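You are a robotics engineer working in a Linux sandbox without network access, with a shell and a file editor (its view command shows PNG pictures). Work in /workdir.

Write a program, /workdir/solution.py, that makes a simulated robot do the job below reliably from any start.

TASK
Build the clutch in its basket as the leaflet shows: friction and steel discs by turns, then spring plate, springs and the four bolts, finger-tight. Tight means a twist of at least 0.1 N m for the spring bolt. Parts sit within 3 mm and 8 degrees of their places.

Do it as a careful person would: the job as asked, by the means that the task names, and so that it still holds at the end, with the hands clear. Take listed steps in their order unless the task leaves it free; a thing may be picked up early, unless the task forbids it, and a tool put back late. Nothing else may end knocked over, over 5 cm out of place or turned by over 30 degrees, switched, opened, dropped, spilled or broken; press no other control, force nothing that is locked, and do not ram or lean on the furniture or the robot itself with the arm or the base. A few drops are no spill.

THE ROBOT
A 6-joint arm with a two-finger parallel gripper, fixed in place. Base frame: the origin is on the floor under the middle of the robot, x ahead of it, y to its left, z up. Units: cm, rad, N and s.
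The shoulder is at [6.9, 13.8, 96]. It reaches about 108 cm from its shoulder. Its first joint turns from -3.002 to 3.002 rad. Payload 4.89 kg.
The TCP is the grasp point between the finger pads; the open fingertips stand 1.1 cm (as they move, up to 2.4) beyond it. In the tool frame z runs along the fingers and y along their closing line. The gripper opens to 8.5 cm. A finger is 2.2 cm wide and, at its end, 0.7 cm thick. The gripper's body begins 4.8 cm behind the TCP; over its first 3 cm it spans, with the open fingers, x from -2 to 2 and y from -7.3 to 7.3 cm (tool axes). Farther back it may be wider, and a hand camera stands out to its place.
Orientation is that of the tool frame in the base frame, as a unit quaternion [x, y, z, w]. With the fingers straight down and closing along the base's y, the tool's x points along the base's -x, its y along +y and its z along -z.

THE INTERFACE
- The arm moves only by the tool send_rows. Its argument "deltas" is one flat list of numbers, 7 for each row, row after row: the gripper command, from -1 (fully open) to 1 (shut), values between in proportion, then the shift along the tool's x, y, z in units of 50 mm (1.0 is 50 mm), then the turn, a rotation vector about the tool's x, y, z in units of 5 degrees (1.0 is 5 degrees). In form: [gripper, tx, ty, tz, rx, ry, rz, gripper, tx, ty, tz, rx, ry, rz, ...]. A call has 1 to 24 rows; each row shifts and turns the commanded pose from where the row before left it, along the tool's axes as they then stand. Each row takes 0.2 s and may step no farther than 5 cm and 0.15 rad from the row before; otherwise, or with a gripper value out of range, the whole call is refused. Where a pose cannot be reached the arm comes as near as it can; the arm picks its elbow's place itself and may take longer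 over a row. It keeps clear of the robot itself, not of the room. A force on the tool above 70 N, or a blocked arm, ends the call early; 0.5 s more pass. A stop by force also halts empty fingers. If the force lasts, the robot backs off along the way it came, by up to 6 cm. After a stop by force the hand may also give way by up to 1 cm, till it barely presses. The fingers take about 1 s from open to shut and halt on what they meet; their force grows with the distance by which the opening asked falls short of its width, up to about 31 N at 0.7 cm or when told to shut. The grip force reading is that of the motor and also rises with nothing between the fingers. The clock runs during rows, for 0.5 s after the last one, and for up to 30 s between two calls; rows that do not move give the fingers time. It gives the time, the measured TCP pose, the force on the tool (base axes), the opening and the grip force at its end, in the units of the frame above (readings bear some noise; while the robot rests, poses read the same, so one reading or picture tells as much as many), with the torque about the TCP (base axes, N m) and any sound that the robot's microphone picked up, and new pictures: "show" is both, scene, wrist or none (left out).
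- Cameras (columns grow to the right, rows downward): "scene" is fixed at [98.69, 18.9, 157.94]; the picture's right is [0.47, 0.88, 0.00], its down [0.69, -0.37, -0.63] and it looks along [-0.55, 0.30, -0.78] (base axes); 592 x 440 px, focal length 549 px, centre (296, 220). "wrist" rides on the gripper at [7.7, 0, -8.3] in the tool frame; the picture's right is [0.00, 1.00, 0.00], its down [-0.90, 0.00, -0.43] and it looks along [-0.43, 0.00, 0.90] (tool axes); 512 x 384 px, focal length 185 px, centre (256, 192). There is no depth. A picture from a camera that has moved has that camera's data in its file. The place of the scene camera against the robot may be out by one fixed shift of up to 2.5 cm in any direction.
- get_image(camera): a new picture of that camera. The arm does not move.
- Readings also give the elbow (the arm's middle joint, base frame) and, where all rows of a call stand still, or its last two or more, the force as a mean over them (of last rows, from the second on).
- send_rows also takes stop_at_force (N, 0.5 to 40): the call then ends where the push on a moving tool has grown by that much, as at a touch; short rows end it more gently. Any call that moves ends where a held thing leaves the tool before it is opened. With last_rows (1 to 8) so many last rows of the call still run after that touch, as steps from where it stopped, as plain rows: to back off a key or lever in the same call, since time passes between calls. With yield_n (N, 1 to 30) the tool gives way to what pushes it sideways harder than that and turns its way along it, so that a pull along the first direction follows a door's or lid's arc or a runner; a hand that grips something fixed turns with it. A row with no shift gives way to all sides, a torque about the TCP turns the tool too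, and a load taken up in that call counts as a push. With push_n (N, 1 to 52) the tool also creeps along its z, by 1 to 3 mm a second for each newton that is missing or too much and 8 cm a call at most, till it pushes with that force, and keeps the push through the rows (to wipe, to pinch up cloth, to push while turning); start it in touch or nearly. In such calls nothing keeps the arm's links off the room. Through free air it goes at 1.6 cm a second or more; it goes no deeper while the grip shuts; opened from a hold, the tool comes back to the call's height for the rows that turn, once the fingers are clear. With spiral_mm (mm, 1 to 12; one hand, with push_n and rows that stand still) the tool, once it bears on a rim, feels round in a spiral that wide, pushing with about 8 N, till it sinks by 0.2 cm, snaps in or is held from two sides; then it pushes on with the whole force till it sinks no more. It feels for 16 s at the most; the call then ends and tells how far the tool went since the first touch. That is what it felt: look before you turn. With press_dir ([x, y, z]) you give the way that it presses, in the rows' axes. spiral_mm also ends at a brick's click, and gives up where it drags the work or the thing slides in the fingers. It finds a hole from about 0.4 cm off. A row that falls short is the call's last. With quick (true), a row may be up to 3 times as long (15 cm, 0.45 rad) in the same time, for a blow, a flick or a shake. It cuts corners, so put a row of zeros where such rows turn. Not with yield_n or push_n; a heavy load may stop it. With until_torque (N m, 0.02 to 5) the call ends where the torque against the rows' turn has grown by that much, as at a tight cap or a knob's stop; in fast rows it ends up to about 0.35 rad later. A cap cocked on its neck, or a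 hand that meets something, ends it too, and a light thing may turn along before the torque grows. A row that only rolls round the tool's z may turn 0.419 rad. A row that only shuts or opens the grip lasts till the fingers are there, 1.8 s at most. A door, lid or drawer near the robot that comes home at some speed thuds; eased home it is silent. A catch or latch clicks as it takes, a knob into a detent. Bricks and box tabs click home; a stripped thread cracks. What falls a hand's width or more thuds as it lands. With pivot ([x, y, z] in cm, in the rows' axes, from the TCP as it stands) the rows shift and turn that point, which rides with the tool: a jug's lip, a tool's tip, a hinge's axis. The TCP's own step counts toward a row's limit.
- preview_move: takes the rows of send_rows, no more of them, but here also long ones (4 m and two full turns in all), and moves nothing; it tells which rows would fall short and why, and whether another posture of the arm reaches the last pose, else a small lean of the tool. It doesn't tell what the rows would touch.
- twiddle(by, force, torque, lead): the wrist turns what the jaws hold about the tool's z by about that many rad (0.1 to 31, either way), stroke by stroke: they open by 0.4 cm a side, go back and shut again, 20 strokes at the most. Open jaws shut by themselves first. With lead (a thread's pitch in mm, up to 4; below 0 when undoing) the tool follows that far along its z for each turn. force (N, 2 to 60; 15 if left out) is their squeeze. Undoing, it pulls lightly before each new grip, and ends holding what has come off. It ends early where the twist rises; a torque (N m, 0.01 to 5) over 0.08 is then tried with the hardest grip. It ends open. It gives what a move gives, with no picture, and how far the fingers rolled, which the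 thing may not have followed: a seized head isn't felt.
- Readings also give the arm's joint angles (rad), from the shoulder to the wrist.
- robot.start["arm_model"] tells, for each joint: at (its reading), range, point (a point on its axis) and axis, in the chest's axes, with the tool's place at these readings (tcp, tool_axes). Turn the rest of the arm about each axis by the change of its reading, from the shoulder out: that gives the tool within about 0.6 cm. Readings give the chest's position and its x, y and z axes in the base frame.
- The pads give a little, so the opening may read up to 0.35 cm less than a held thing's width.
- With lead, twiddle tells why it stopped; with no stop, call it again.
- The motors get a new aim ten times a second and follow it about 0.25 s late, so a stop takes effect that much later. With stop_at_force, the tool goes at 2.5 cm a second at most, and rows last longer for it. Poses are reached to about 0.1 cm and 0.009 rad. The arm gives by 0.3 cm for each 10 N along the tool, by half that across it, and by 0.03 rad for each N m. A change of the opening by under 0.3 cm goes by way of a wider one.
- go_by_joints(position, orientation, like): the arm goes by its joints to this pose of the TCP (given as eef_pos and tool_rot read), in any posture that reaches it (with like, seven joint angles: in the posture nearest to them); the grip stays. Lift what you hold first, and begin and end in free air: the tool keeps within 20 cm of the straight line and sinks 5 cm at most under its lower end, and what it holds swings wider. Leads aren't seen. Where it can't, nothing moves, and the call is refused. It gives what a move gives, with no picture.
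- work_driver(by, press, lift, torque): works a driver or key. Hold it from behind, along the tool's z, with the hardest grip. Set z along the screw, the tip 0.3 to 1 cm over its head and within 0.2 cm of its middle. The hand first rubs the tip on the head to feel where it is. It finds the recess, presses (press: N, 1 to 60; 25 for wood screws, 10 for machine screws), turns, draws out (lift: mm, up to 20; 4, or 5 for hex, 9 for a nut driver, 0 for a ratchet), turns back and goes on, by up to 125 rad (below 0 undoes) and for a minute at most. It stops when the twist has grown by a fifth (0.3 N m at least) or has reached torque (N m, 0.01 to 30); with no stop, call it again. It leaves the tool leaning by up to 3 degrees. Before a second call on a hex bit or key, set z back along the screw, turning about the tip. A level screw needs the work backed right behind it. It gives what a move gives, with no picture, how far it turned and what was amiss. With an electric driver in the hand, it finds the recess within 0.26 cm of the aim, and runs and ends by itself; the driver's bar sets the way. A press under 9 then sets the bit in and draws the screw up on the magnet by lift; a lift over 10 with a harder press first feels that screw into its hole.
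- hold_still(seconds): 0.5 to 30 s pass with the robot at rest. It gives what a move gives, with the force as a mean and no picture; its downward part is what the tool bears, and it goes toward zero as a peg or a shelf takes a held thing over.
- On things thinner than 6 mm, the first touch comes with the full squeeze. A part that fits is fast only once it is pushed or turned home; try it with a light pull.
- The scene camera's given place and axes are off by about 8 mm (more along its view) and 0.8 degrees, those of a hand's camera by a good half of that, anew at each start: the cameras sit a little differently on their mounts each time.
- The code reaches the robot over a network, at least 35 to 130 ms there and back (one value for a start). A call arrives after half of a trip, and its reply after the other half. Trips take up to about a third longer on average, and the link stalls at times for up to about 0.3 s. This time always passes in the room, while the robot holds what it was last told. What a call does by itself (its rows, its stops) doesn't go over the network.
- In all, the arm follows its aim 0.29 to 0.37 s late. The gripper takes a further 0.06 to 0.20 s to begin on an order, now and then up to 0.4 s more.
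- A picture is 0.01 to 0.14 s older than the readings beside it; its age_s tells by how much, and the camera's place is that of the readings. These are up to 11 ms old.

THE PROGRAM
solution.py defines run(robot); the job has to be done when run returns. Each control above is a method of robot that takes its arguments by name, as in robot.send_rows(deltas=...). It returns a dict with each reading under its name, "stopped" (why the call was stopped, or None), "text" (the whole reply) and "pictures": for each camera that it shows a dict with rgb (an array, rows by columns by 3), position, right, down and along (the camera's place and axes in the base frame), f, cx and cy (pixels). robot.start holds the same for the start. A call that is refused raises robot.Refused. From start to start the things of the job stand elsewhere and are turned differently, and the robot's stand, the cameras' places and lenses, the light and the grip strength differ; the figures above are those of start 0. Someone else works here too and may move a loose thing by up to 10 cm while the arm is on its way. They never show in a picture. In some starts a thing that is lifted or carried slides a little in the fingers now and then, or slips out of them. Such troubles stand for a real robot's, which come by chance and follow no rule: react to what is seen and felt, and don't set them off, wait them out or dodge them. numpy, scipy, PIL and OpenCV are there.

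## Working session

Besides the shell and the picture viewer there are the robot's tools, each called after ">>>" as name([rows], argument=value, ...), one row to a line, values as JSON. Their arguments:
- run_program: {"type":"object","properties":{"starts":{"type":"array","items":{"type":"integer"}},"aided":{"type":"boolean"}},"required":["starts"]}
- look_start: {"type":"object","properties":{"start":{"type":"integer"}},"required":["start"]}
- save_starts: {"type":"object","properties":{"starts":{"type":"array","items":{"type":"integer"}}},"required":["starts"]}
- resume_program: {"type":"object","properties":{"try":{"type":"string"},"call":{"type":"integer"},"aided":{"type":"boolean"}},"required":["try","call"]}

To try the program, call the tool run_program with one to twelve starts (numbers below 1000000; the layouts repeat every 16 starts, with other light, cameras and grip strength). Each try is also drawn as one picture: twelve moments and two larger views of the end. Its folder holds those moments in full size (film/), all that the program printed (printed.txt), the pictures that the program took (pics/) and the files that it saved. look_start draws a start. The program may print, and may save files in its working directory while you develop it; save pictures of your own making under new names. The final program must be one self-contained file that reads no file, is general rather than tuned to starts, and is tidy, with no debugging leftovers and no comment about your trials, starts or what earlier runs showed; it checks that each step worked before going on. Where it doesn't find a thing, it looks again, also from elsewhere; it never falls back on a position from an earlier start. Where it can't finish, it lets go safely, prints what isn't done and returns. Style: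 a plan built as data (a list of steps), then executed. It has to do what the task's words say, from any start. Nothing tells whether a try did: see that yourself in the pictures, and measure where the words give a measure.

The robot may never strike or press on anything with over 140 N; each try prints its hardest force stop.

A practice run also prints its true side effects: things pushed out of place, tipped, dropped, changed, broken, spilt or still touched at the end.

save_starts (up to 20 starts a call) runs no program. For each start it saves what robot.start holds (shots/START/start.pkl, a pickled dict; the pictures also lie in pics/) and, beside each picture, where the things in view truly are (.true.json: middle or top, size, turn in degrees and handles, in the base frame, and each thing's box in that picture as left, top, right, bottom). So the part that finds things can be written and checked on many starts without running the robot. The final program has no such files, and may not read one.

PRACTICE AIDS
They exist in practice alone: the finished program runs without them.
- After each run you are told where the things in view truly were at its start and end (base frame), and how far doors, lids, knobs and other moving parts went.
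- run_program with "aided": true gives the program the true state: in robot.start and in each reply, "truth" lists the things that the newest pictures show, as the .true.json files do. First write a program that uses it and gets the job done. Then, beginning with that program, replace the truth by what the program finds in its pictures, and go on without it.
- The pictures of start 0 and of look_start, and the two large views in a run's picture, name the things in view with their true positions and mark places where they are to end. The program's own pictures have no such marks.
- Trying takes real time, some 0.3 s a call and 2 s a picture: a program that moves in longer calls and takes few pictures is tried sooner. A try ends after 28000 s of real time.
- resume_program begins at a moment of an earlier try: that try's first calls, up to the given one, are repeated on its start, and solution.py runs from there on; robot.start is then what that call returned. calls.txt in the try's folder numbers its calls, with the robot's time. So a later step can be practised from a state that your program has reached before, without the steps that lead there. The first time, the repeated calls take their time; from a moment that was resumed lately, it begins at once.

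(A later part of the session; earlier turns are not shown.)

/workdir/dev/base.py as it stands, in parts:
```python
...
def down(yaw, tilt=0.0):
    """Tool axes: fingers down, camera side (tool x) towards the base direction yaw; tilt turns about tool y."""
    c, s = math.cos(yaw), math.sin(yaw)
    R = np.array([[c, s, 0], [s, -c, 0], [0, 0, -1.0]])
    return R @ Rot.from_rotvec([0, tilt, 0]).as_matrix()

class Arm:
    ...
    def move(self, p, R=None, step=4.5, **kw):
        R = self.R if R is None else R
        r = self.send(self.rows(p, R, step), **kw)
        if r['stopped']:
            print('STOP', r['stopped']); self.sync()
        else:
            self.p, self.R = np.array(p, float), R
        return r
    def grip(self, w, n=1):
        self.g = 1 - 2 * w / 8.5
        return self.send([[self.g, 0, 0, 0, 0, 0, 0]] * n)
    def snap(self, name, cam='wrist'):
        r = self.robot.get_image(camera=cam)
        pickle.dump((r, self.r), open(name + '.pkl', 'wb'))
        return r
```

>>> run_program(starts=[0], aided=true)

```text
start 0: the program ran to its end; ended at 24 s after 24 calls; force stops 0; side effects: none; picture: runs/003_start0/film.png
truly, at the start (base frame, cm): friction disc middle [24.8, 49.2, 75.5], turned 0.0 degrees; toothed steel disc middle [62.5, 47.8, 75.5], turned 10.0 degrees; friction disc middle [10.4, 49.1, 75.5], turned 22.0 degrees; toothed steel disc middle [76.8, 48.6, 75.5], turned 24.0 degrees; friction disc middle [24.7, 63.6, 75.5], turned 44.0 degrees; toothed steel disc middle [61.6, 62.1, 75.5], turned 38.0 degrees; friction disc middle [10.3, 63.5, 75.5], turned 66.0 degrees; spring plate middle [72.2, 65.7, 76.4], turned -76.0 degrees; clutch spring middle [28.8, 47.8, 76.9], turned 132.0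 degrees; clutch spring middle [43.6, 52.1, 75.2], turned -164.0 degrees; clutch spring middle [45.3, 47.9, 77.1], turned 0.0 degrees; clutch spring middle [47.1, 52.1, 75.2], turned 164.0 degrees; spring bolt middle [36.1, 42.9, 75.8], turned 0.0 degrees; spring bolt middle [33.0, 38.6, 75.1], turned 26.0 degrees; spring bolt middle [45.3, 42.9, 75.8], turned 0.0 degrees; spring bolt middle [49.9, 42.9, 75.8], turned 0.0 degrees
truly, at the end (base frame, cm): friction disc middle [24.8, 49.2, 75.5], turned 0.0 degrees; toothed steel disc middle [62.5, 47.8, 75.5], turned 10.0 degrees; friction disc middle [10.4, 49.1, 75.5], turned 22.0 degrees; toothed steel disc middle [76.8, 48.6, 75.5], turned 24.0 degrees; friction disc middle [24.7, 63.6, 75.5], turned 44.0 degrees; toothed steel disc middle [61.6, 62.1, 75.5], turned 38.0 degrees; friction disc middle [10.3, 63.5, 75.5], turned 66.0 degrees; spring plate middle [72.2, 65.7, 76.4], turned -76.0 degrees; clutch spring middle [45.3, 47.9, 77.1], turned 0.0 degrees; clutch spring middle [47.1, 52.1, 75.2], turned 164.0 degrees; spring bolt middle [33.0, 38.6, 75.1], turned 26.0 degrees; spring bolt middle [45.3, 42.9, 75.8], turned 0.0 degrees; spring bolt middle [49.9, 42.9, 75.8], turned 0.0 degrees; disc board middle [69.2, 55.4, 74.7], turned 3.0 degrees; clutch leaflet middle [49.1, 87.7, 87.3], turned -11.0 degrees; bolt holder middle [43.0, 45.5, 75.4], turned 0.0 degrees
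466, 1.822, -0.578]
elbow: [25.69, 28.69, 120.49]
joints allow a turn about the tool's z of: [3.491, -2.443]
chest position: [0.01, 0.01, 96.01]
chest axes: [[1.0, 0.0001, 0.0], [-0.0001, 1.0, -0.0001], [0.0, 0.0001, 1.0]]
dict_keys(['stopped', 'text', 'taken', 'truth', 'pictures']) taken
f1 [24.8, 52, 83] time: 15.6
eef_pos: [24.41, 51.88, 82.9]
tool_rot: [0.707, -0.707, 0.0, -0.001]
force: [-0.5, -0.3, 0.8]
wrist_torque: [0.04, 0.0, 0.04]
gripper_width: 8.53
grasp_force: 0.0
joint angles: [0.984, 0.389, 0.0, 1.984, 2.377, 1.571, -0.588]
elbow: [14.57, 13.67, 135.42]
joints allow a turn about the tool's z of: [3.491, -2.443]
chest position: [-0.0, -0.0, 96.01]
chest axes: [[1.0, 0.0001, 0.0], [-0.0001, 1.0, 0.0], [0.0, 0.0, 1.0]]
dict_keys(['stopped', 'text', 'taken', 'truth', 'pictures']) taken
blk [43, 47, 84] time: 18.8
eef_pos: [42.79, 47.04, 83.74]
tool_rot: [0.707, -0.707, -0.002, 0.001]
force: [-0.5, -0.7, 0.3]
wrist_torque: [-0.01, 0.01, -0.03]
gripper_width: 8.53
grasp_force: 0.1
joint angles: [0.679, 0.463, 0.0, 1.836, 2.297, 1.567, -0.892]
elbow: [20.33, 12.57, 133.82]
joints allow a turn about the tool's z of: [3.84, -2.094]
chest position: [0.01, -0.0, 96.01]
chest axes: [[1.0, -0.0001, 0.0], [0.0001, 1.0, 0.0], [0.0, 0.0, 1.0]]
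dict_keys(['stopped', 'text', 'taken', 'truth', 'pictures']) taken
s1 [62.5, 50, 83] time: 21.7
eef_pos: [62.55, 49.74, 82.87]
tool_rot: [-0.707, 0.707, 0.002, -0.002]
force: [0.2, -0.2, 0.2]
wrist_torque: [-0.03, 0.02, 0.02]
gripper_width: 8.53
grasp_force: 0.1
joint angles: [0.541, 0.782, 0.0, 1.297, 2.073, 1.567, -1.03]
elbow: [31.32, 15.9, 126.36]
joints allow a turn about the tool's z of: [4.014, -1.92]
chest position: [0.02, -0.0, 96.01]
chest axes: [[1.0, -0.0001, 0.0], [0.0001, 1.0, 0.0], [0.0, 0.0, 1.0]]
dict_keys(['stopped', 'text', 'taken', 'truth', 'pictures']) taken
p1 [72.2, 66, 83] time: 23.5
eef_pos: [71.22, 64.85, 82.82]
tool_rot: [0.707, -0.707, -0.001, -0.001]
force: [0.2, -0.2, 0.1]
wrist_torque: [0.0, 0.01, 0.0]
gripper_width: 8.53
grasp_force: 0.1
joint angles: [0.635, 1.424, 0.0, 0.026, 1.45, 1.569, -0.935]
elbow: [39.7, 25.71, 102.43]
out of reach, approached as far as the arm can: row 5 (row 5: joint 3 at its end (1 is at the shoulder); short by 1.6 cm and 0.0 rad)
joints allow a turn about the tool's z of: [3.84, -2.094]
chest position: [0.01, -0.0, 96.01]
chest axes: [[1.0, 0.0001, 0.0], [-0.0001, 1.0, 0.0], [0.0, 0.0, 1.0]]
dict_keys(['stopped', 'text', 'taken', 'truth', 'pictures']) taken
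```

```bash
cd /workdir; ls runs/003_start0 runs/003_start0/pics; cat runs/003_start0/printed.txt | head -40 | cut -c1-600; python3 -c "
import pickle
for s in range(16):
    d=pickle.load(open(f'shots/{s}/start.pkl','rb'))
    print(s, d['chest position'], d['chest axes'][0], d['arm_model']['point'][0], d['joint angles'], d['arm_model']['range'][0])
"
```

```text
runs/003_start0:
b1.pkl
b2.pkl
b3.pkl
blk.pkl
calls.txt
f1.pkl
film
film.png
leaf.pkl
over.pkl
over2.pkl
p1.pkl
pics
printed.txt
s1.pkl
solution.py

runs/003_start0/pics:
000_scene.json
000_scene.png
000_wrist.json
000_wrist.png
003_wrist.json
003_wrist.png
006_wrist.json
006_wrist.png
008_wrist.json
008_wrist.png
010_wrist.json
010_wrist.png
012_wrist.json
012_wrist.png
015_wrist.json
015_wrist.png
018_wrist.json
018_wrist.png
022_wrist.json
022_wrist.png
025_wrist.json
025_wrist.png
027_wrist.json
027_wrist.png
dict_keys(['stopped', 'text', 'time', 'eef_pos', 'tool_rot', 'force', 'wrist_torque', 'gripper_width', 'grasp_force', 'joint angles', 'elbow', 'chest position', 'chest axes', 'truth', 'pictures', 'arm_model'])
[{'name': 'friction disc', 'centre': [24.8, 49.2, 75.5], 'size': [11.9, 10.9, 0.3], 'yaw': 0.0, 'tilt': 0, 'foot_top_z': [75.4, 75.7]}, {'name': 'toothed steel disc', 'centre': [62.5, 47.8, 75.5], 'size': [10.4, 10.2, 0.2], 'yaw': 10.0, 'tilt': 0, 'foot_top_z': [75.4, 75.6]}, {'name': 'friction disc', 'centre': [10.4, 49.1, 75.5], 'size': [11.9, 10.9, 0.3], 'yaw': 22.0, 'tilt': 0, 'foot_top_z': [75.4, 75.7]}, {'name': 'toothed steel disc', 'centre': [76.8, 48.6, 75.5], 'size': [10.4, 10.2, 0.2], 'yaw': 24.0, 'tilt': 0, 'foot_top_z': [75.4, 75.6]}, {'name': 'friction disc', 'centre': [24.7, 63.
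over [43, 55, 105] time: 4.7
eef_pos: [42.69, 54.82, 104.8]
tool_rot: [-0.706, 0.708, -0.001, 0.001]
force: [1.2, -0.2, 0.6]
wrist_torque: [0.01, 0.0, -0.03]
gripper_width: 8.53
grasp_force: 0.0
joint angles: [0.777, 0.382, 0.0, 1.353, 1.738, 1.573, -0.791]
elbow: [16.56, 11.72, 135.19]
joints allow a turn about the tool's z of: [3.84, -2.269]
chest position: [0.01, -0.0, 96.01]
chest axes: [[1.0, 0.0001, 0.0], [-0.0001, 1.0, 0.0], [0.0, 0.0, 1.0]]
dict_keys(['stopped', 'text', 'taken', 'truth', 'pictures']) taken
over2 [43, 55, 105] time: 6.3
eef_pos: [42.87, 55.07, 104.88]
tool_rot: [0.691, -0.689, 0.156, 0.155]
force: [0.1, 0.2, 0.2]
wrist_torque: [-0.01, 0.03, 0.03]
gripper_width: 8.53
grasp_force: 0.0
joint angles: [0.878, 0.637, 0.0, 0.934, 1.222, 1.848, -0.646]
elbow: [21.53, 20.02, 130.03]
joints allow a turn about the tool's z of: [3.665, -2.269]
chest position: [0.01, 0.01, 96.01]
chest axes: [[1.0, 0.0, 0.0], [0.0, 1.0, -0.0001], [0.0, 0.0001, 1.0]]
dict_keys(['stopped', 'text', 'taken', 'truth', 'pictures']) taken
leaf [43, 68, 98] time: 8.4
eef_pos: [43.02, 68.14, 97.96]
tool_rot: [0.693, -0.693, -0.14, -0.138]
force: [-0.9, -0.3, -0.3]
wrist_torque: [-0.01, -0.02, 0.0]
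gripper_width: 8.53
grasp_force: 0.0
joint angles: [0.815, 0.553, 0.0, 1.403, 2.25, 1.3, -0.716]
elbow: [20.77, 16.79, 132.29]
joints allow a turn about the tool's z of: [3.665, -2.269]
chest position: [0.01, -0.0, 96.01]
chest axes: [[1.0, 0.0, 0.0], [0.0, 1.0, 0.0], [0.0, 0.0, 1.0]]
0 [0.01, -0.0, 96.01] [1.0, -0.0004, 0.0] [6.0, 0.0, 0.0] [-0.065, 0.182, 0.0, 1.623, 1.805, 1.571, -0.063] [-2.96706, 2.96706]
1 [0.01, 0.01, 96.0] [1.0, 0.0, 0.0] [6.0, 0.0, 0.0] [-0.609, -0.093, 0.0, 1.962, 1.868, 1.571, -0.609] [-2.96706, 2.96706]
2 [-0.01, -0.0, 96.01] [1.0, 0.0, 0.0] [6.0, 0.0, 0.0] [-0.124, -0.005, 0.0, 1.768, 1.763, 1.571, -0.124] [-2.96706, 2.96706]
3 [0.01, 0.0, 96.01] [1.0, 0.0, 0.0] [6.0, 0.0, 0.0] [0.094, -0.11, 0.0, 1.733, 1.623, 1.571, 0.094] [-2.96706, 2.96706]
4 [0.01, 0.01, 96.0] [1.0, -0.0004, 0.0] [6.0, 0.0, 0.0] [0.433, -0.133, 0.0, 1.874, 1.742, 1.571, 0.433] [-2.96706, 2.96706]
5 [-0.0, -0.01, 95.99] [1.0, 0.0, 0.0] [6.0, 0.0, 0.0] [0.375, -0.278, 0.0, 1.937, 1.66, 1.571, 0.375] [-2.96706, 2.96706]
6 [-0.01, -0.02, 96.01] [1.0, 0.0, 0.0] [6.0, 0.0, 0.0] [0.271, -0.208, 0.0, 2.073, 1.868, 1.571, 0.271] [-2.96706, 2.96706]
7 [-0.0, 0.02, 96.0] [1.0, -0.0004, 0.0] [6.0, 0.0, 0.0] [0.059, 0.007, 0.0, 1.787, 1.792, 1.567, 0.059] [-2.96706, 2.96706]
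8 [-0.02, -0.0, 96.01] [1.0, 0.0, 0.0] [6.0, 0.0, 0.0] [1.264, -0.14, 0.0, 1.881, 1.742, 1.571, 1.264] [-2.96706, 2.96706]
9 [-0.01, 0.0, 96.01] [1.0, 0.0, 0.0] [6.0, 0.0, 0.0] [0.173, -0.003, 0.0, 1.829, 1.826, 1.571, 0.173] [-2.96706, 2.96706]
10 [-0.02, -0.0, 96.0] [1.0, -0.0004, 0.0] [6.0, 0.0, 0.0] [0.033, 0.127, 0.0, 1.51, 1.637, 1.571, 0.033] [-2.96706, 2.96706]
11 [-0.0, -0.0, 95.99] [1.0, 0.0, 0.0] [6.0, 0.0, 0.0] [0.098, 0.005, 0.0, 1.777, 1.782, 1.571, 0.098] [-2.96706, 2.96706]
12 [0.01, 0.0, 96.0] [1.0, 0.0, 0.0] [6.0, 0.0, 0.0] [0.319, 0.14, 0.0, 1.606, 1.745, 1.571, 0.318] [-2.96706, 2.96706]
13 [-0.01, -0.0, 96.0] [1.0, -0.0004, 0.0] [6.0, 0.0, 0.0] [0.461, 0.068, 0.0, 1.646, 1.714, 1.571, 0.461] [-2.96706, 2.96706]
14 [0.01, 0.01, 95.99] [1.0, -0.0004, 0.0] [6.0, 0.0, 0.0] [1.648, -0.03, 0.0, 1.684, 1.655, 1.571, 1.649] [-2.96706, 2.96706]
15 [-0.0, 0.0, 96.0] [1.0, -0.0004, 0.0] [6.0, 0.0, 0.0] [0.534, -0.108, 0.0, 1.909, 1.801, 1.571, 0.536] [-2.96706, 2.96706]
```

View /workdir/runs/003_start0/film.png

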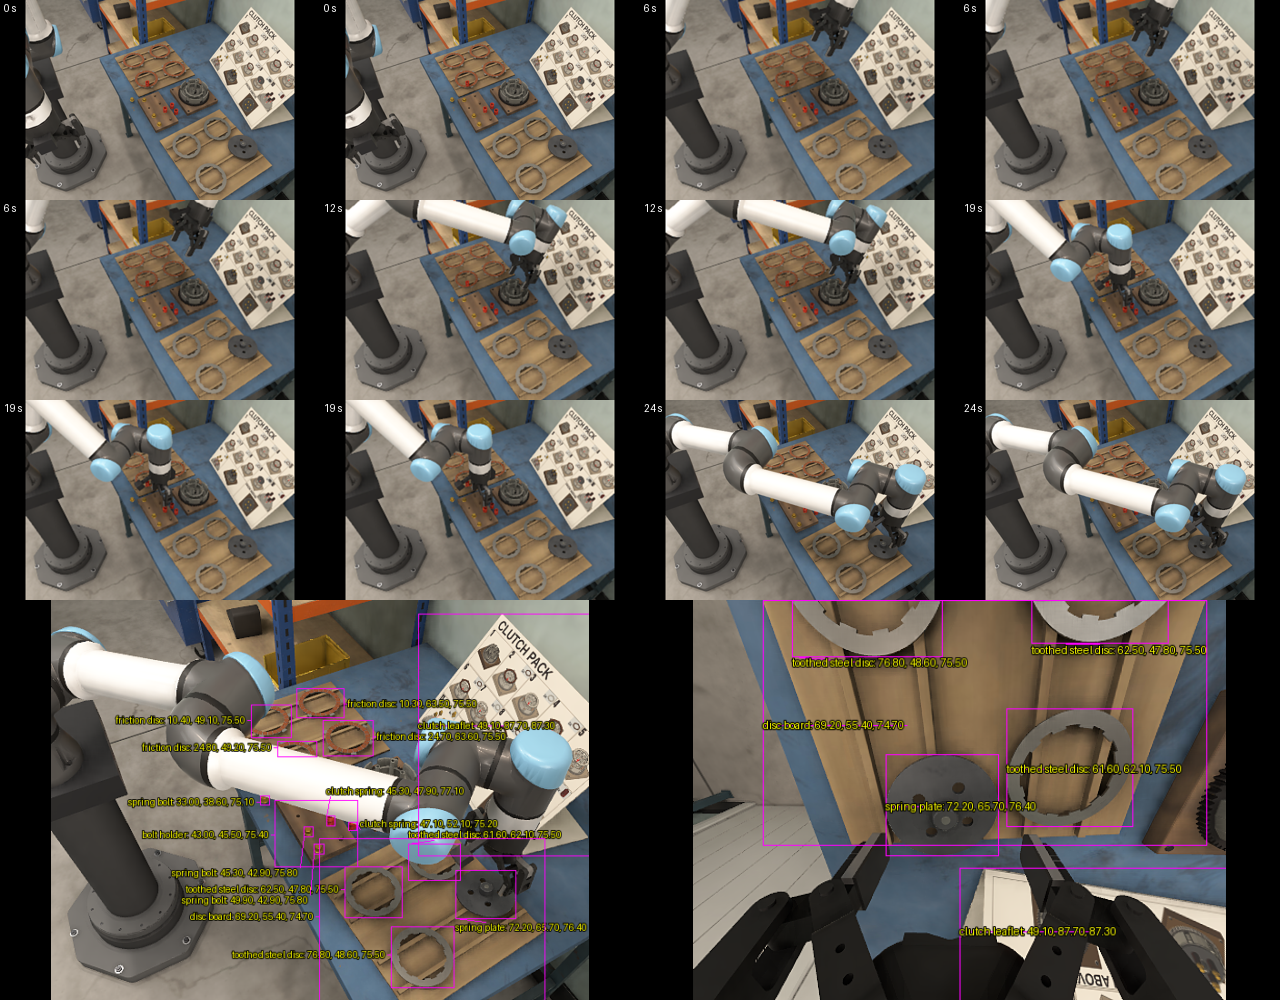

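```bash
cd /workdir; cat > dev/mont.py <<'EOF'
import sys, cv2, numpy as np
def montage(files, out, cols=2, scale=1.0, crop=None):
    ims=[]
    for f in files:
        im=cv2.imread(f) if isinstance(f,str) else f
        if crop: im=im[crop[1]:crop[3],crop[0]:crop[2]]
        im=cv2.resize(im,None,fx=scale,fy=scale,interpolation=cv2.INTER_CUBIC)
        if isinstance(f,str): cv2.putText(im,f.split('/')[-1][:-4],(3,12),0,0.4,(0,255,255),1)
        ims.append(im)
    h=max(i.shape[0] for i in ims); w=max(i.shape[1] for i in ims)
    rows=(len(ims)+cols-1)//cols
    M=np.zeros((rows*h,cols*w,3),np.uint8)
    for k,i in enumerate(ims): M[k//cols*h:k//cols*h+i.shape[0],k%cols*w:k%cols*w+i.shape[1]]=i
    cv2.imwrite(out,M)
if __name__=='__main__':
    out,cols,scale=sys.argv[1],int(sys.argv[2]),float(sys.argv[3])
    a=sys.argv[4:]; crop=None
    if ',' in a[0]: crop=[int(v) for v in a[0].split(',')]; a=a[1:]
    montage(a,out,cols,scale,crop)
EOF
P=runs/003_start0/pics; python3 dev/mont.py m0.png 2 1.5 $P/003_wrist.png $P/006_wrist.png $P/008_wrist.png $P/010_wrist.png;  python3 dev/mont.py m1.png 2 1.5 $P/012_wrist.png $P/015_wrist.png $P/018_wrist.png $P/022_wrist.png
```

```text
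(no output)
```

View /workdir/m0.png

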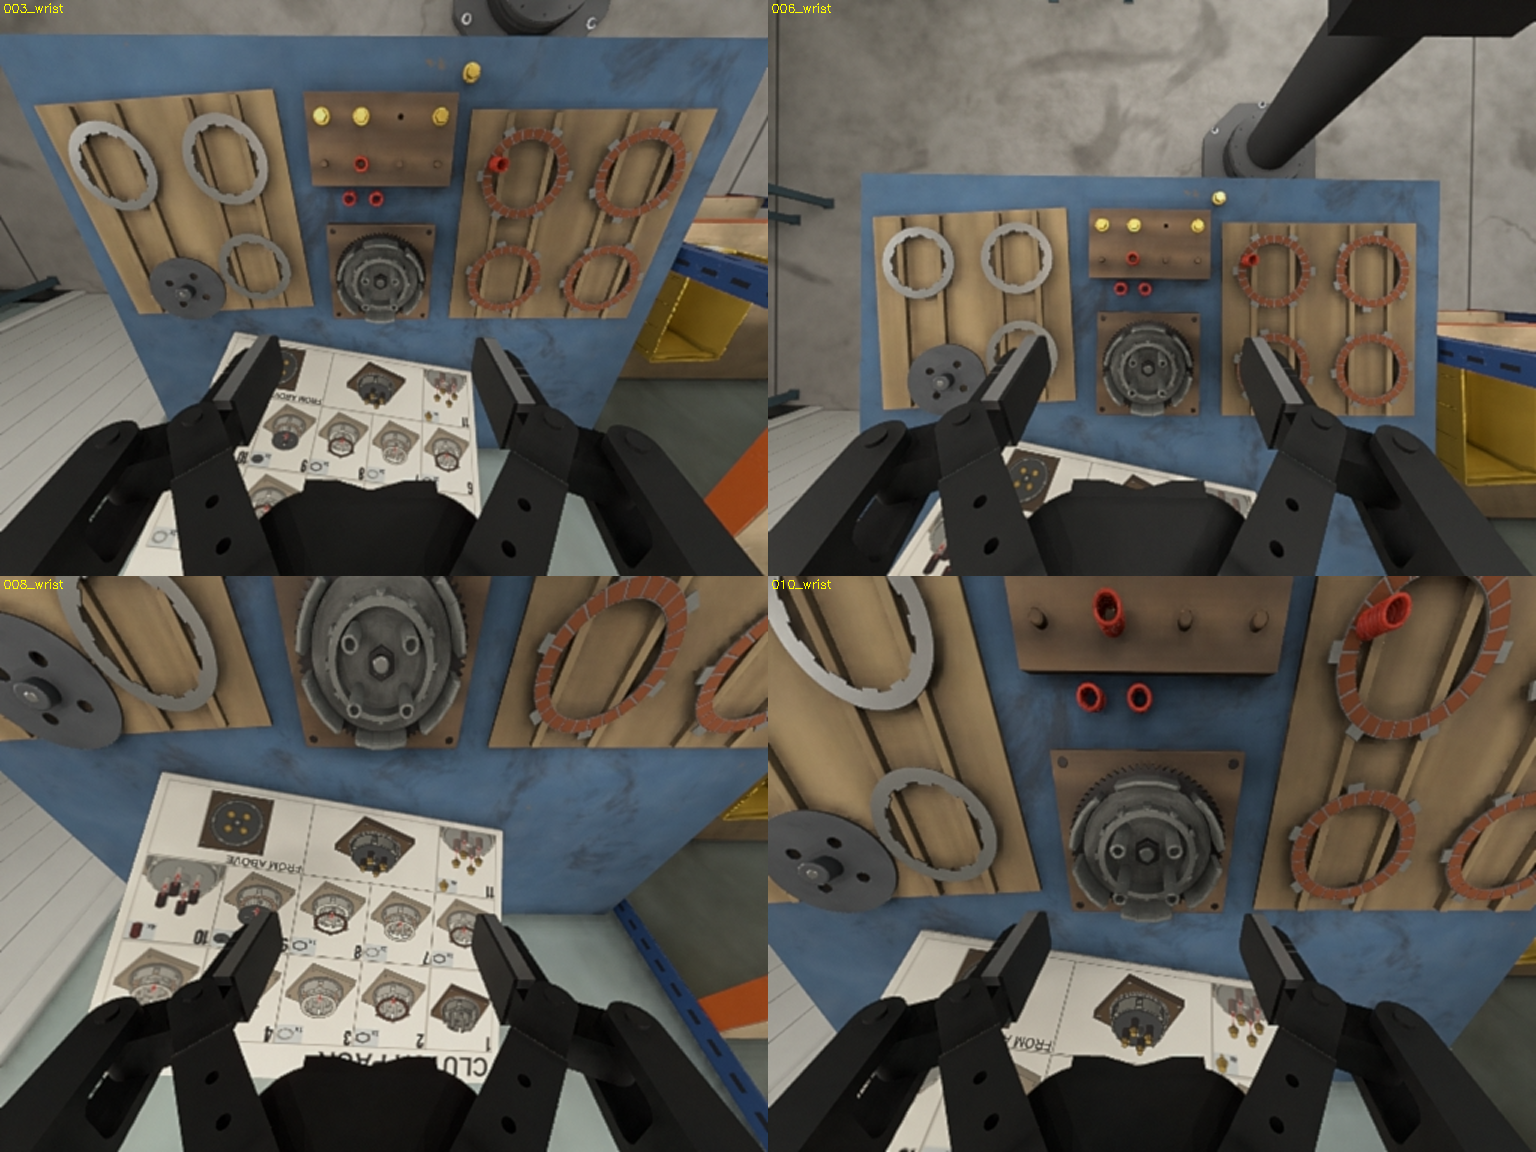

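View /workdir/m1.png

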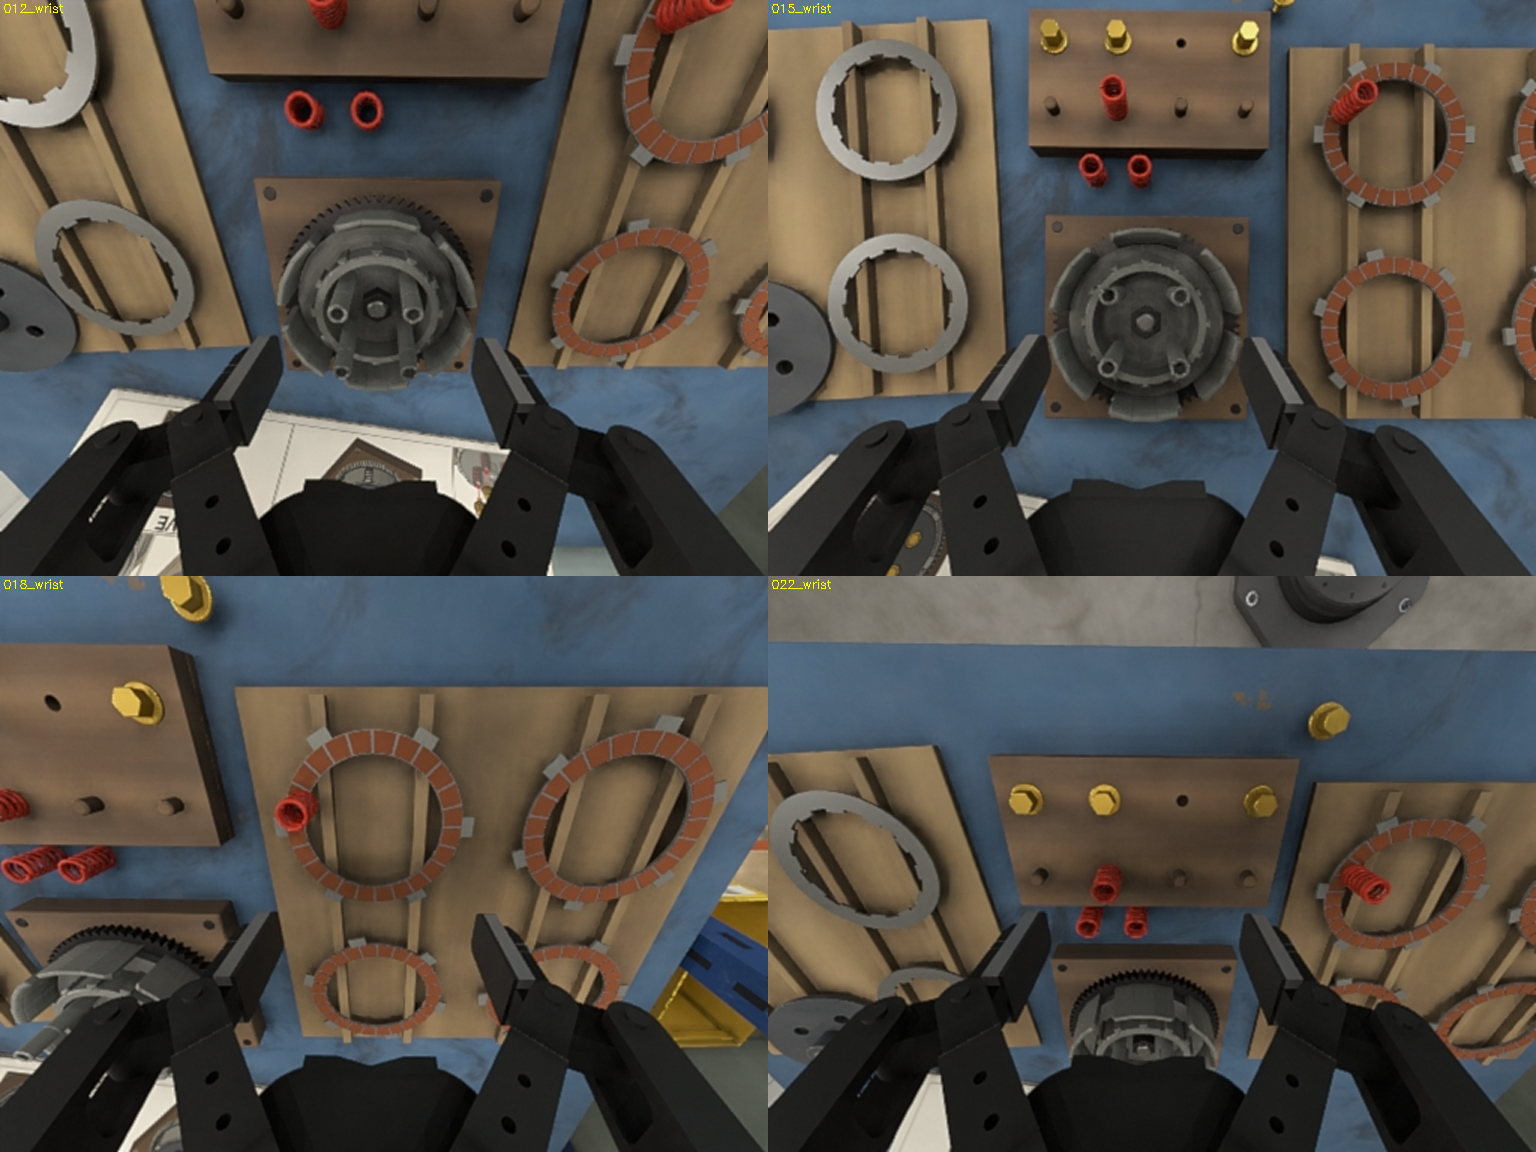

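```bash
cd /workdir; P=runs/003_start0/pics; python3 dev/mont.py m0.png 2 4.5 170,110,340,290 $P/012_wrist.png $P/015_wrist.png
cat dev/base.py > solution.py; cat >> solution.py <<'EOF'
def run(robot):
    a = Arm(robot)
    pi = math.pi
    a.move([45, 40, 105], down(1.5*pi))
    def view(name, p, yaw, tilt):
        r = a.move(p, down(yaw, tilt))
        a.r = robot.hold_still(seconds=0.5)
        print(name, p, r['eef_pos'], r['stopped'])
        q = a.snap(name)
    view('leaf1', [42, 80, 101], 1.5*pi-0.19, -0.3)
    view('leaf2', [55, 77, 101], 1.5*pi-0.19, -0.3)
    view('leaf3', [55, 76, 94], 1.5*pi-0.19, -0.3)
    view('leaf4', [42, 78, 94], 1.5*pi-0.19, -0.3)
    a.move([43, 62, 92], down(1.5*pi))
    view('b1', [43, 68, 84], 1.5*pi, 0.0)
    view('b2', [43, 71, 85], 1.5*pi, 0.44)
    view('b3', [43, 60, 84], 1.5*pi, 0.0)
    a.move([43, 55, 90], down(1.5*pi))
    view('b4', [43, 52, 82], 1.5*pi, -0.6)
    view('b5', [43, 52, 82], 1.5*pi, -1.0)
    a.move([43, 50, 92], down(1.5*pi))
    view('b6', [33, 40, 79.5], 1.5*pi, 0.0)
    a.move([43, 50, 92], down(1.5*pi))
    a.move([69, 62, 92], down(1.25*pi, -0.3))
    view('p1', [72.2, 65.7, 82], 1.25*pi, -0.3)
    view('p2', [66, 60, 80], 1.25*pi, -0.7)
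    a.move([60, 50, 88], down(1.5*pi))
    view('s1', [62.5, 52, 79], 1.5*pi, 0.0)
    for w in (6, 4, 2, 0):
        a.move([62.5, 52, 82])
        a.grip(w)
        print(a.r['gripper_width'])
        a.snap('g%d' % w)
EOF
```

```text
(no output)
```

View /workdir/m0.png

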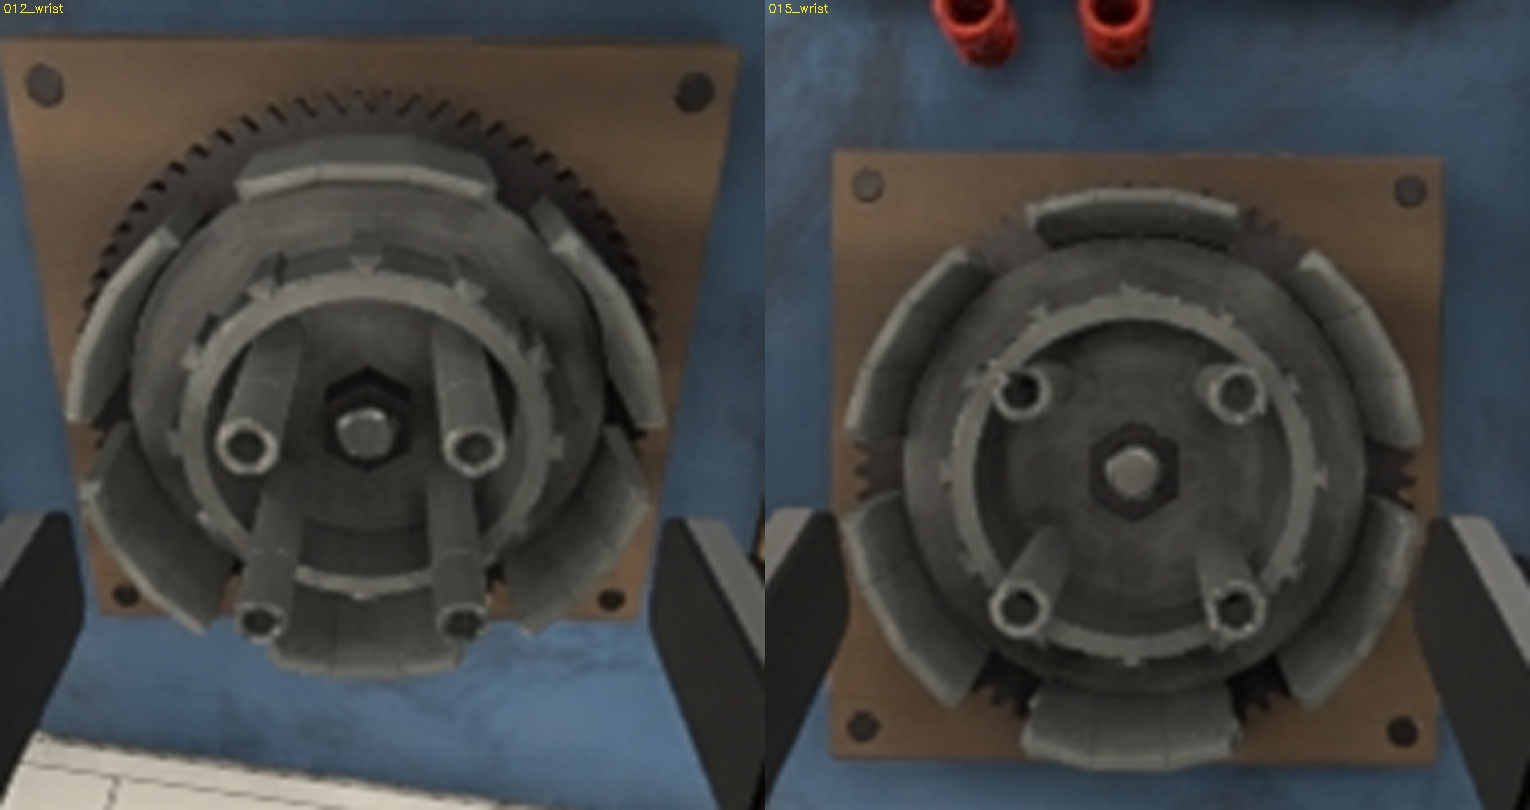

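```bash
cd /workdir; cat > dev/geo.py <<'EOF'
import pickle, numpy as np
def load(f):
    r, s = pickle.load(open(f,'rb'))
    return r['pictures']['wrist'], s
def ray(c,u,v):
    d=np.array(c['along'])+ (u-c['cx'])/c['f']*np.array(c['right'])+(v-c['cy'])/c['f']*np.array(c['down'])
    return np.array(c['position']), d/np.linalg.norm(d)
def tri(obs):
    A=np.zeros((3,3));b=np.zeros(3)
    for c,u,v in obs:
        o,d=ray(c,u,v); M=np.eye(3)-np.outer(d,d); A+=M;b+=M@o
    p=np.linalg.solve(A,b)
    return p.round(2), [round(float(np.linalg.norm(np.cross(p-ray(*x)[0],ray(*x)[1]))),2) for x in obs]
EOF
python3 -c "
import sys; sys.path.insert(0,'dev')
from geo import *
a,s=load('runs/003_start0/b2.pkl'); b,s2=load('runs/003_start0/b3.pkl')
print({k:v for k,v in a.items() if k!='rgb'}, s['eef_pos'])
def T(p,q): print(tri([(a,170+p[0]/4.5,110+p[1]/4.5),(b,170+(q[0]-765)/4.5,110+q[1]/4.5)]))
T((247,446),(1021,391));T((474,448),(1238,392));T((262,620),(1019,607));T((462,622),(1238,608))
T((44,85),(867,185));T((695,92),(1410,190));T((366,432),(1129,471));T((366,262),(1129,290));T((366,175),(1133,195))
"

```

```text
{'position': array([42.84, 54.29, 93.19]), 'right': array([-1.e+00, -8.e-04,  2.e-03]), 'down': array([2.000e-04, 9.009e-01, 4.339e-01]), 'along': array([-0.002 ,  0.4339, -0.9009]), 'f': 185.0, 'cx': 256.0, 'cy': 192.0, 'age_s': 0.124} [42.89, 62.08, 84.92]
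(array([45.  , 60.98, 82.05]), [0.01, 0.01])
(array([41.46, 61.  , 82.09]), [0.0, 0.0])
(array([45.02, 64.54, 82.  ]), [0.03, 0.03])
(array([41.48, 64.54, 82.05]), [0.03, 0.03])
(array([49.5 , 56.34, 76.18]), [0.02, 0.02])
(array([36.82, 56.46, 76.25]), [0.01, 0.01])
(array([43.28, 62.73, 78.6 ]), [0.05, 0.05])
(array([43.26, 59.04, 78.9 ]), [0.07, 0.07])
(array([43.19, 57.3 , 79.73]), [0.04, 0.04])
```

```bash
cd /workdir; sed -i "s/view('b5', \[43, 52, 82\], 1.5\*pi, -1.0)/view('b5', [43, 54, 84], 1.5*pi, -0.95)/" solution.py; grep b5 solution.py
```

```text
    view('b5', [43, 54, 84], 1.5*pi, -0.95)
```

>>> run_program(starts=[0])

```text
start 0: the program ran to its end; ended at 57 s after 58 calls; force stops 0; side effects: none; picture: runs/004_start0/film.png
truly, at the start (base frame, cm): friction disc middle [24.8, 49.2, 75.5], turned 0.0 degrees; toothed steel disc middle [62.5, 47.8, 75.5], turned 10.0 degrees; friction disc middle [10.4, 49.1, 75.5], turned 22.0 degrees; toothed steel disc middle [76.8, 48.6, 75.5], turned 24.0 degrees; friction disc middle [24.7, 63.6, 75.5], turned 44.0 degrees; toothed steel disc middle [61.6, 62.1, 75.5], turned 38.0 degrees; friction disc middle [10.3, 63.5, 75.5], turned 66.0 degrees; spring plate middle [72.2, 65.7, 76.4], turned -76.0 degrees; clutch spring middle [28.8, 47.8, 76.9], turned 132.0 degrees; clutch spring middle [43.6, 52.1, 75.2], turned -164.0 degrees; clutch spring middle [45.3, 47.9, 77.1], turned 0.0 degrees; clutch spring middle [47.1, 52.1, 75.2], turned 164.0 degrees; spring bolt middle [36.1, 42.9, 75.8], turned 0.0 degrees; spring bolt middle [33.0, 38.6, 75.1], turned 26.0 degrees; spring bolt middle [45.3, 42.9, 75.8], turned 0.0 degrees; spring bolt middle [49.9, 42.9, 75.8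], turned 0.0 degrees
truly, at the end (base frame, cm): friction disc middle [24.8, 49.2, 75.5], turned 0.0 degrees; toothed steel disc middle [62.5, 47.8, 75.5], turned 10.0 degrees; friction disc middle [10.4, 49.1, 75.5], turned 22.0 degrees; toothed steel disc middle [76.8, 48.6, 75.5], turned 24.0 degrees; toothed steel disc middle [61.6, 62.1, 75.5], turned 38.0 degrees; friction disc middle [10.3, 63.5, 75.5], turned 66.0 degrees; spring plate middle [72.2, 65.7, 76.4], turned -76.0 degrees; clutch spring middle [43.6, 52.1, 75.2], turned -164.0 degrees; clutch spring middle [45.3, 47.9, 77.1], turned 0.0 degrees; clutch spring middle [47.1, 52.1, 75.2], turned 164.0 degrees; spring bolt middle [45.3, 42.9, 75.8], turned 0.0 degrees; spring bolt middle [49.9, 42.9, 75.8], turned 0.0 degrees; disc board middle [69.2, 55.4, 74.7], turned 3.0 degrees; bolt holder middle [43.0, 45.5, 75.4], turned 0.0 degrees; clutch leaflet middle [49.1, 87.7, 87.3], turned -11.0 degrees
leaf1 [42, 80, 101] [41.99, 79.92, 101.03] None
leaf2 [55, 77, 101] [55.14, 77.21, 100.98] None
leaf3 [55, 76, 94] [55.22, 76.22, 94.09] None
leaf4 [42, 78, 94] [41.95, 77.93, 93.99] None
b1 [43, 68, 84] [42.82, 67.92, 83.77] None
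b2 [43, 71, 85] [42.79, 70.98, 84.91] None
b3 [43, 60, 84] [42.58, 59.76, 83.79] None
b4 [43, 52, 82] [42.77, 52.05, 81.88] None
b5 [43, 54, 84] [42.65, 54.0, 83.91] None
b6 [33, 40, 79.5] [32.84, 40.19, 79.38] None
p1 [72.2, 65.7, 82] [71.95, 65.63, 82.05] None
p2 [66, 60, 80] [65.92, 60.19, 79.84] None
s1 [62.5, 52, 79] [62.23, 51.97, 78.86] None
6.07
4.04
2.05
0.0
```

```bash
cd /workdir; cat > dev/topng.py <<'EOF'
import sys,glob,pickle,cv2
for f in glob.glob(sys.argv[1]+'/*.pkl'):
    try:
        r,s=pickle.load(open(f,'rb')); cv2.imwrite(f[:-4]+'.png', list(r['pictures'].values())[0]['rgb'][:,:,::-1])
    except Exception as e: print(f,e)
EOF
R=runs/004_start0; python3 dev/topng.py $R; python3 - <<'EOF'
import sys; sys.path.insert(0,'dev')
from mont import *
R='runs/004_start0/'
montage([cv2.imread(R+f'leaf{i}.png')[::-1,::-1][100:] for i in (1,2,3,4)],'m0.png',2,1.9)
EOF
python3 dev/mont.py m1.png 2 1.9 0,0,512,300 $R/b1.png $R/b2.png $R/b3.png $R/b4.png $R/b5.png $R/b6.png;  python3 dev/mont.py m2.png 2 1.5 $R/p1.png $R/p2.png $R/s1.png $R/g4.png $R/g2.png $R/g0.png
```

```text
(no output)
```

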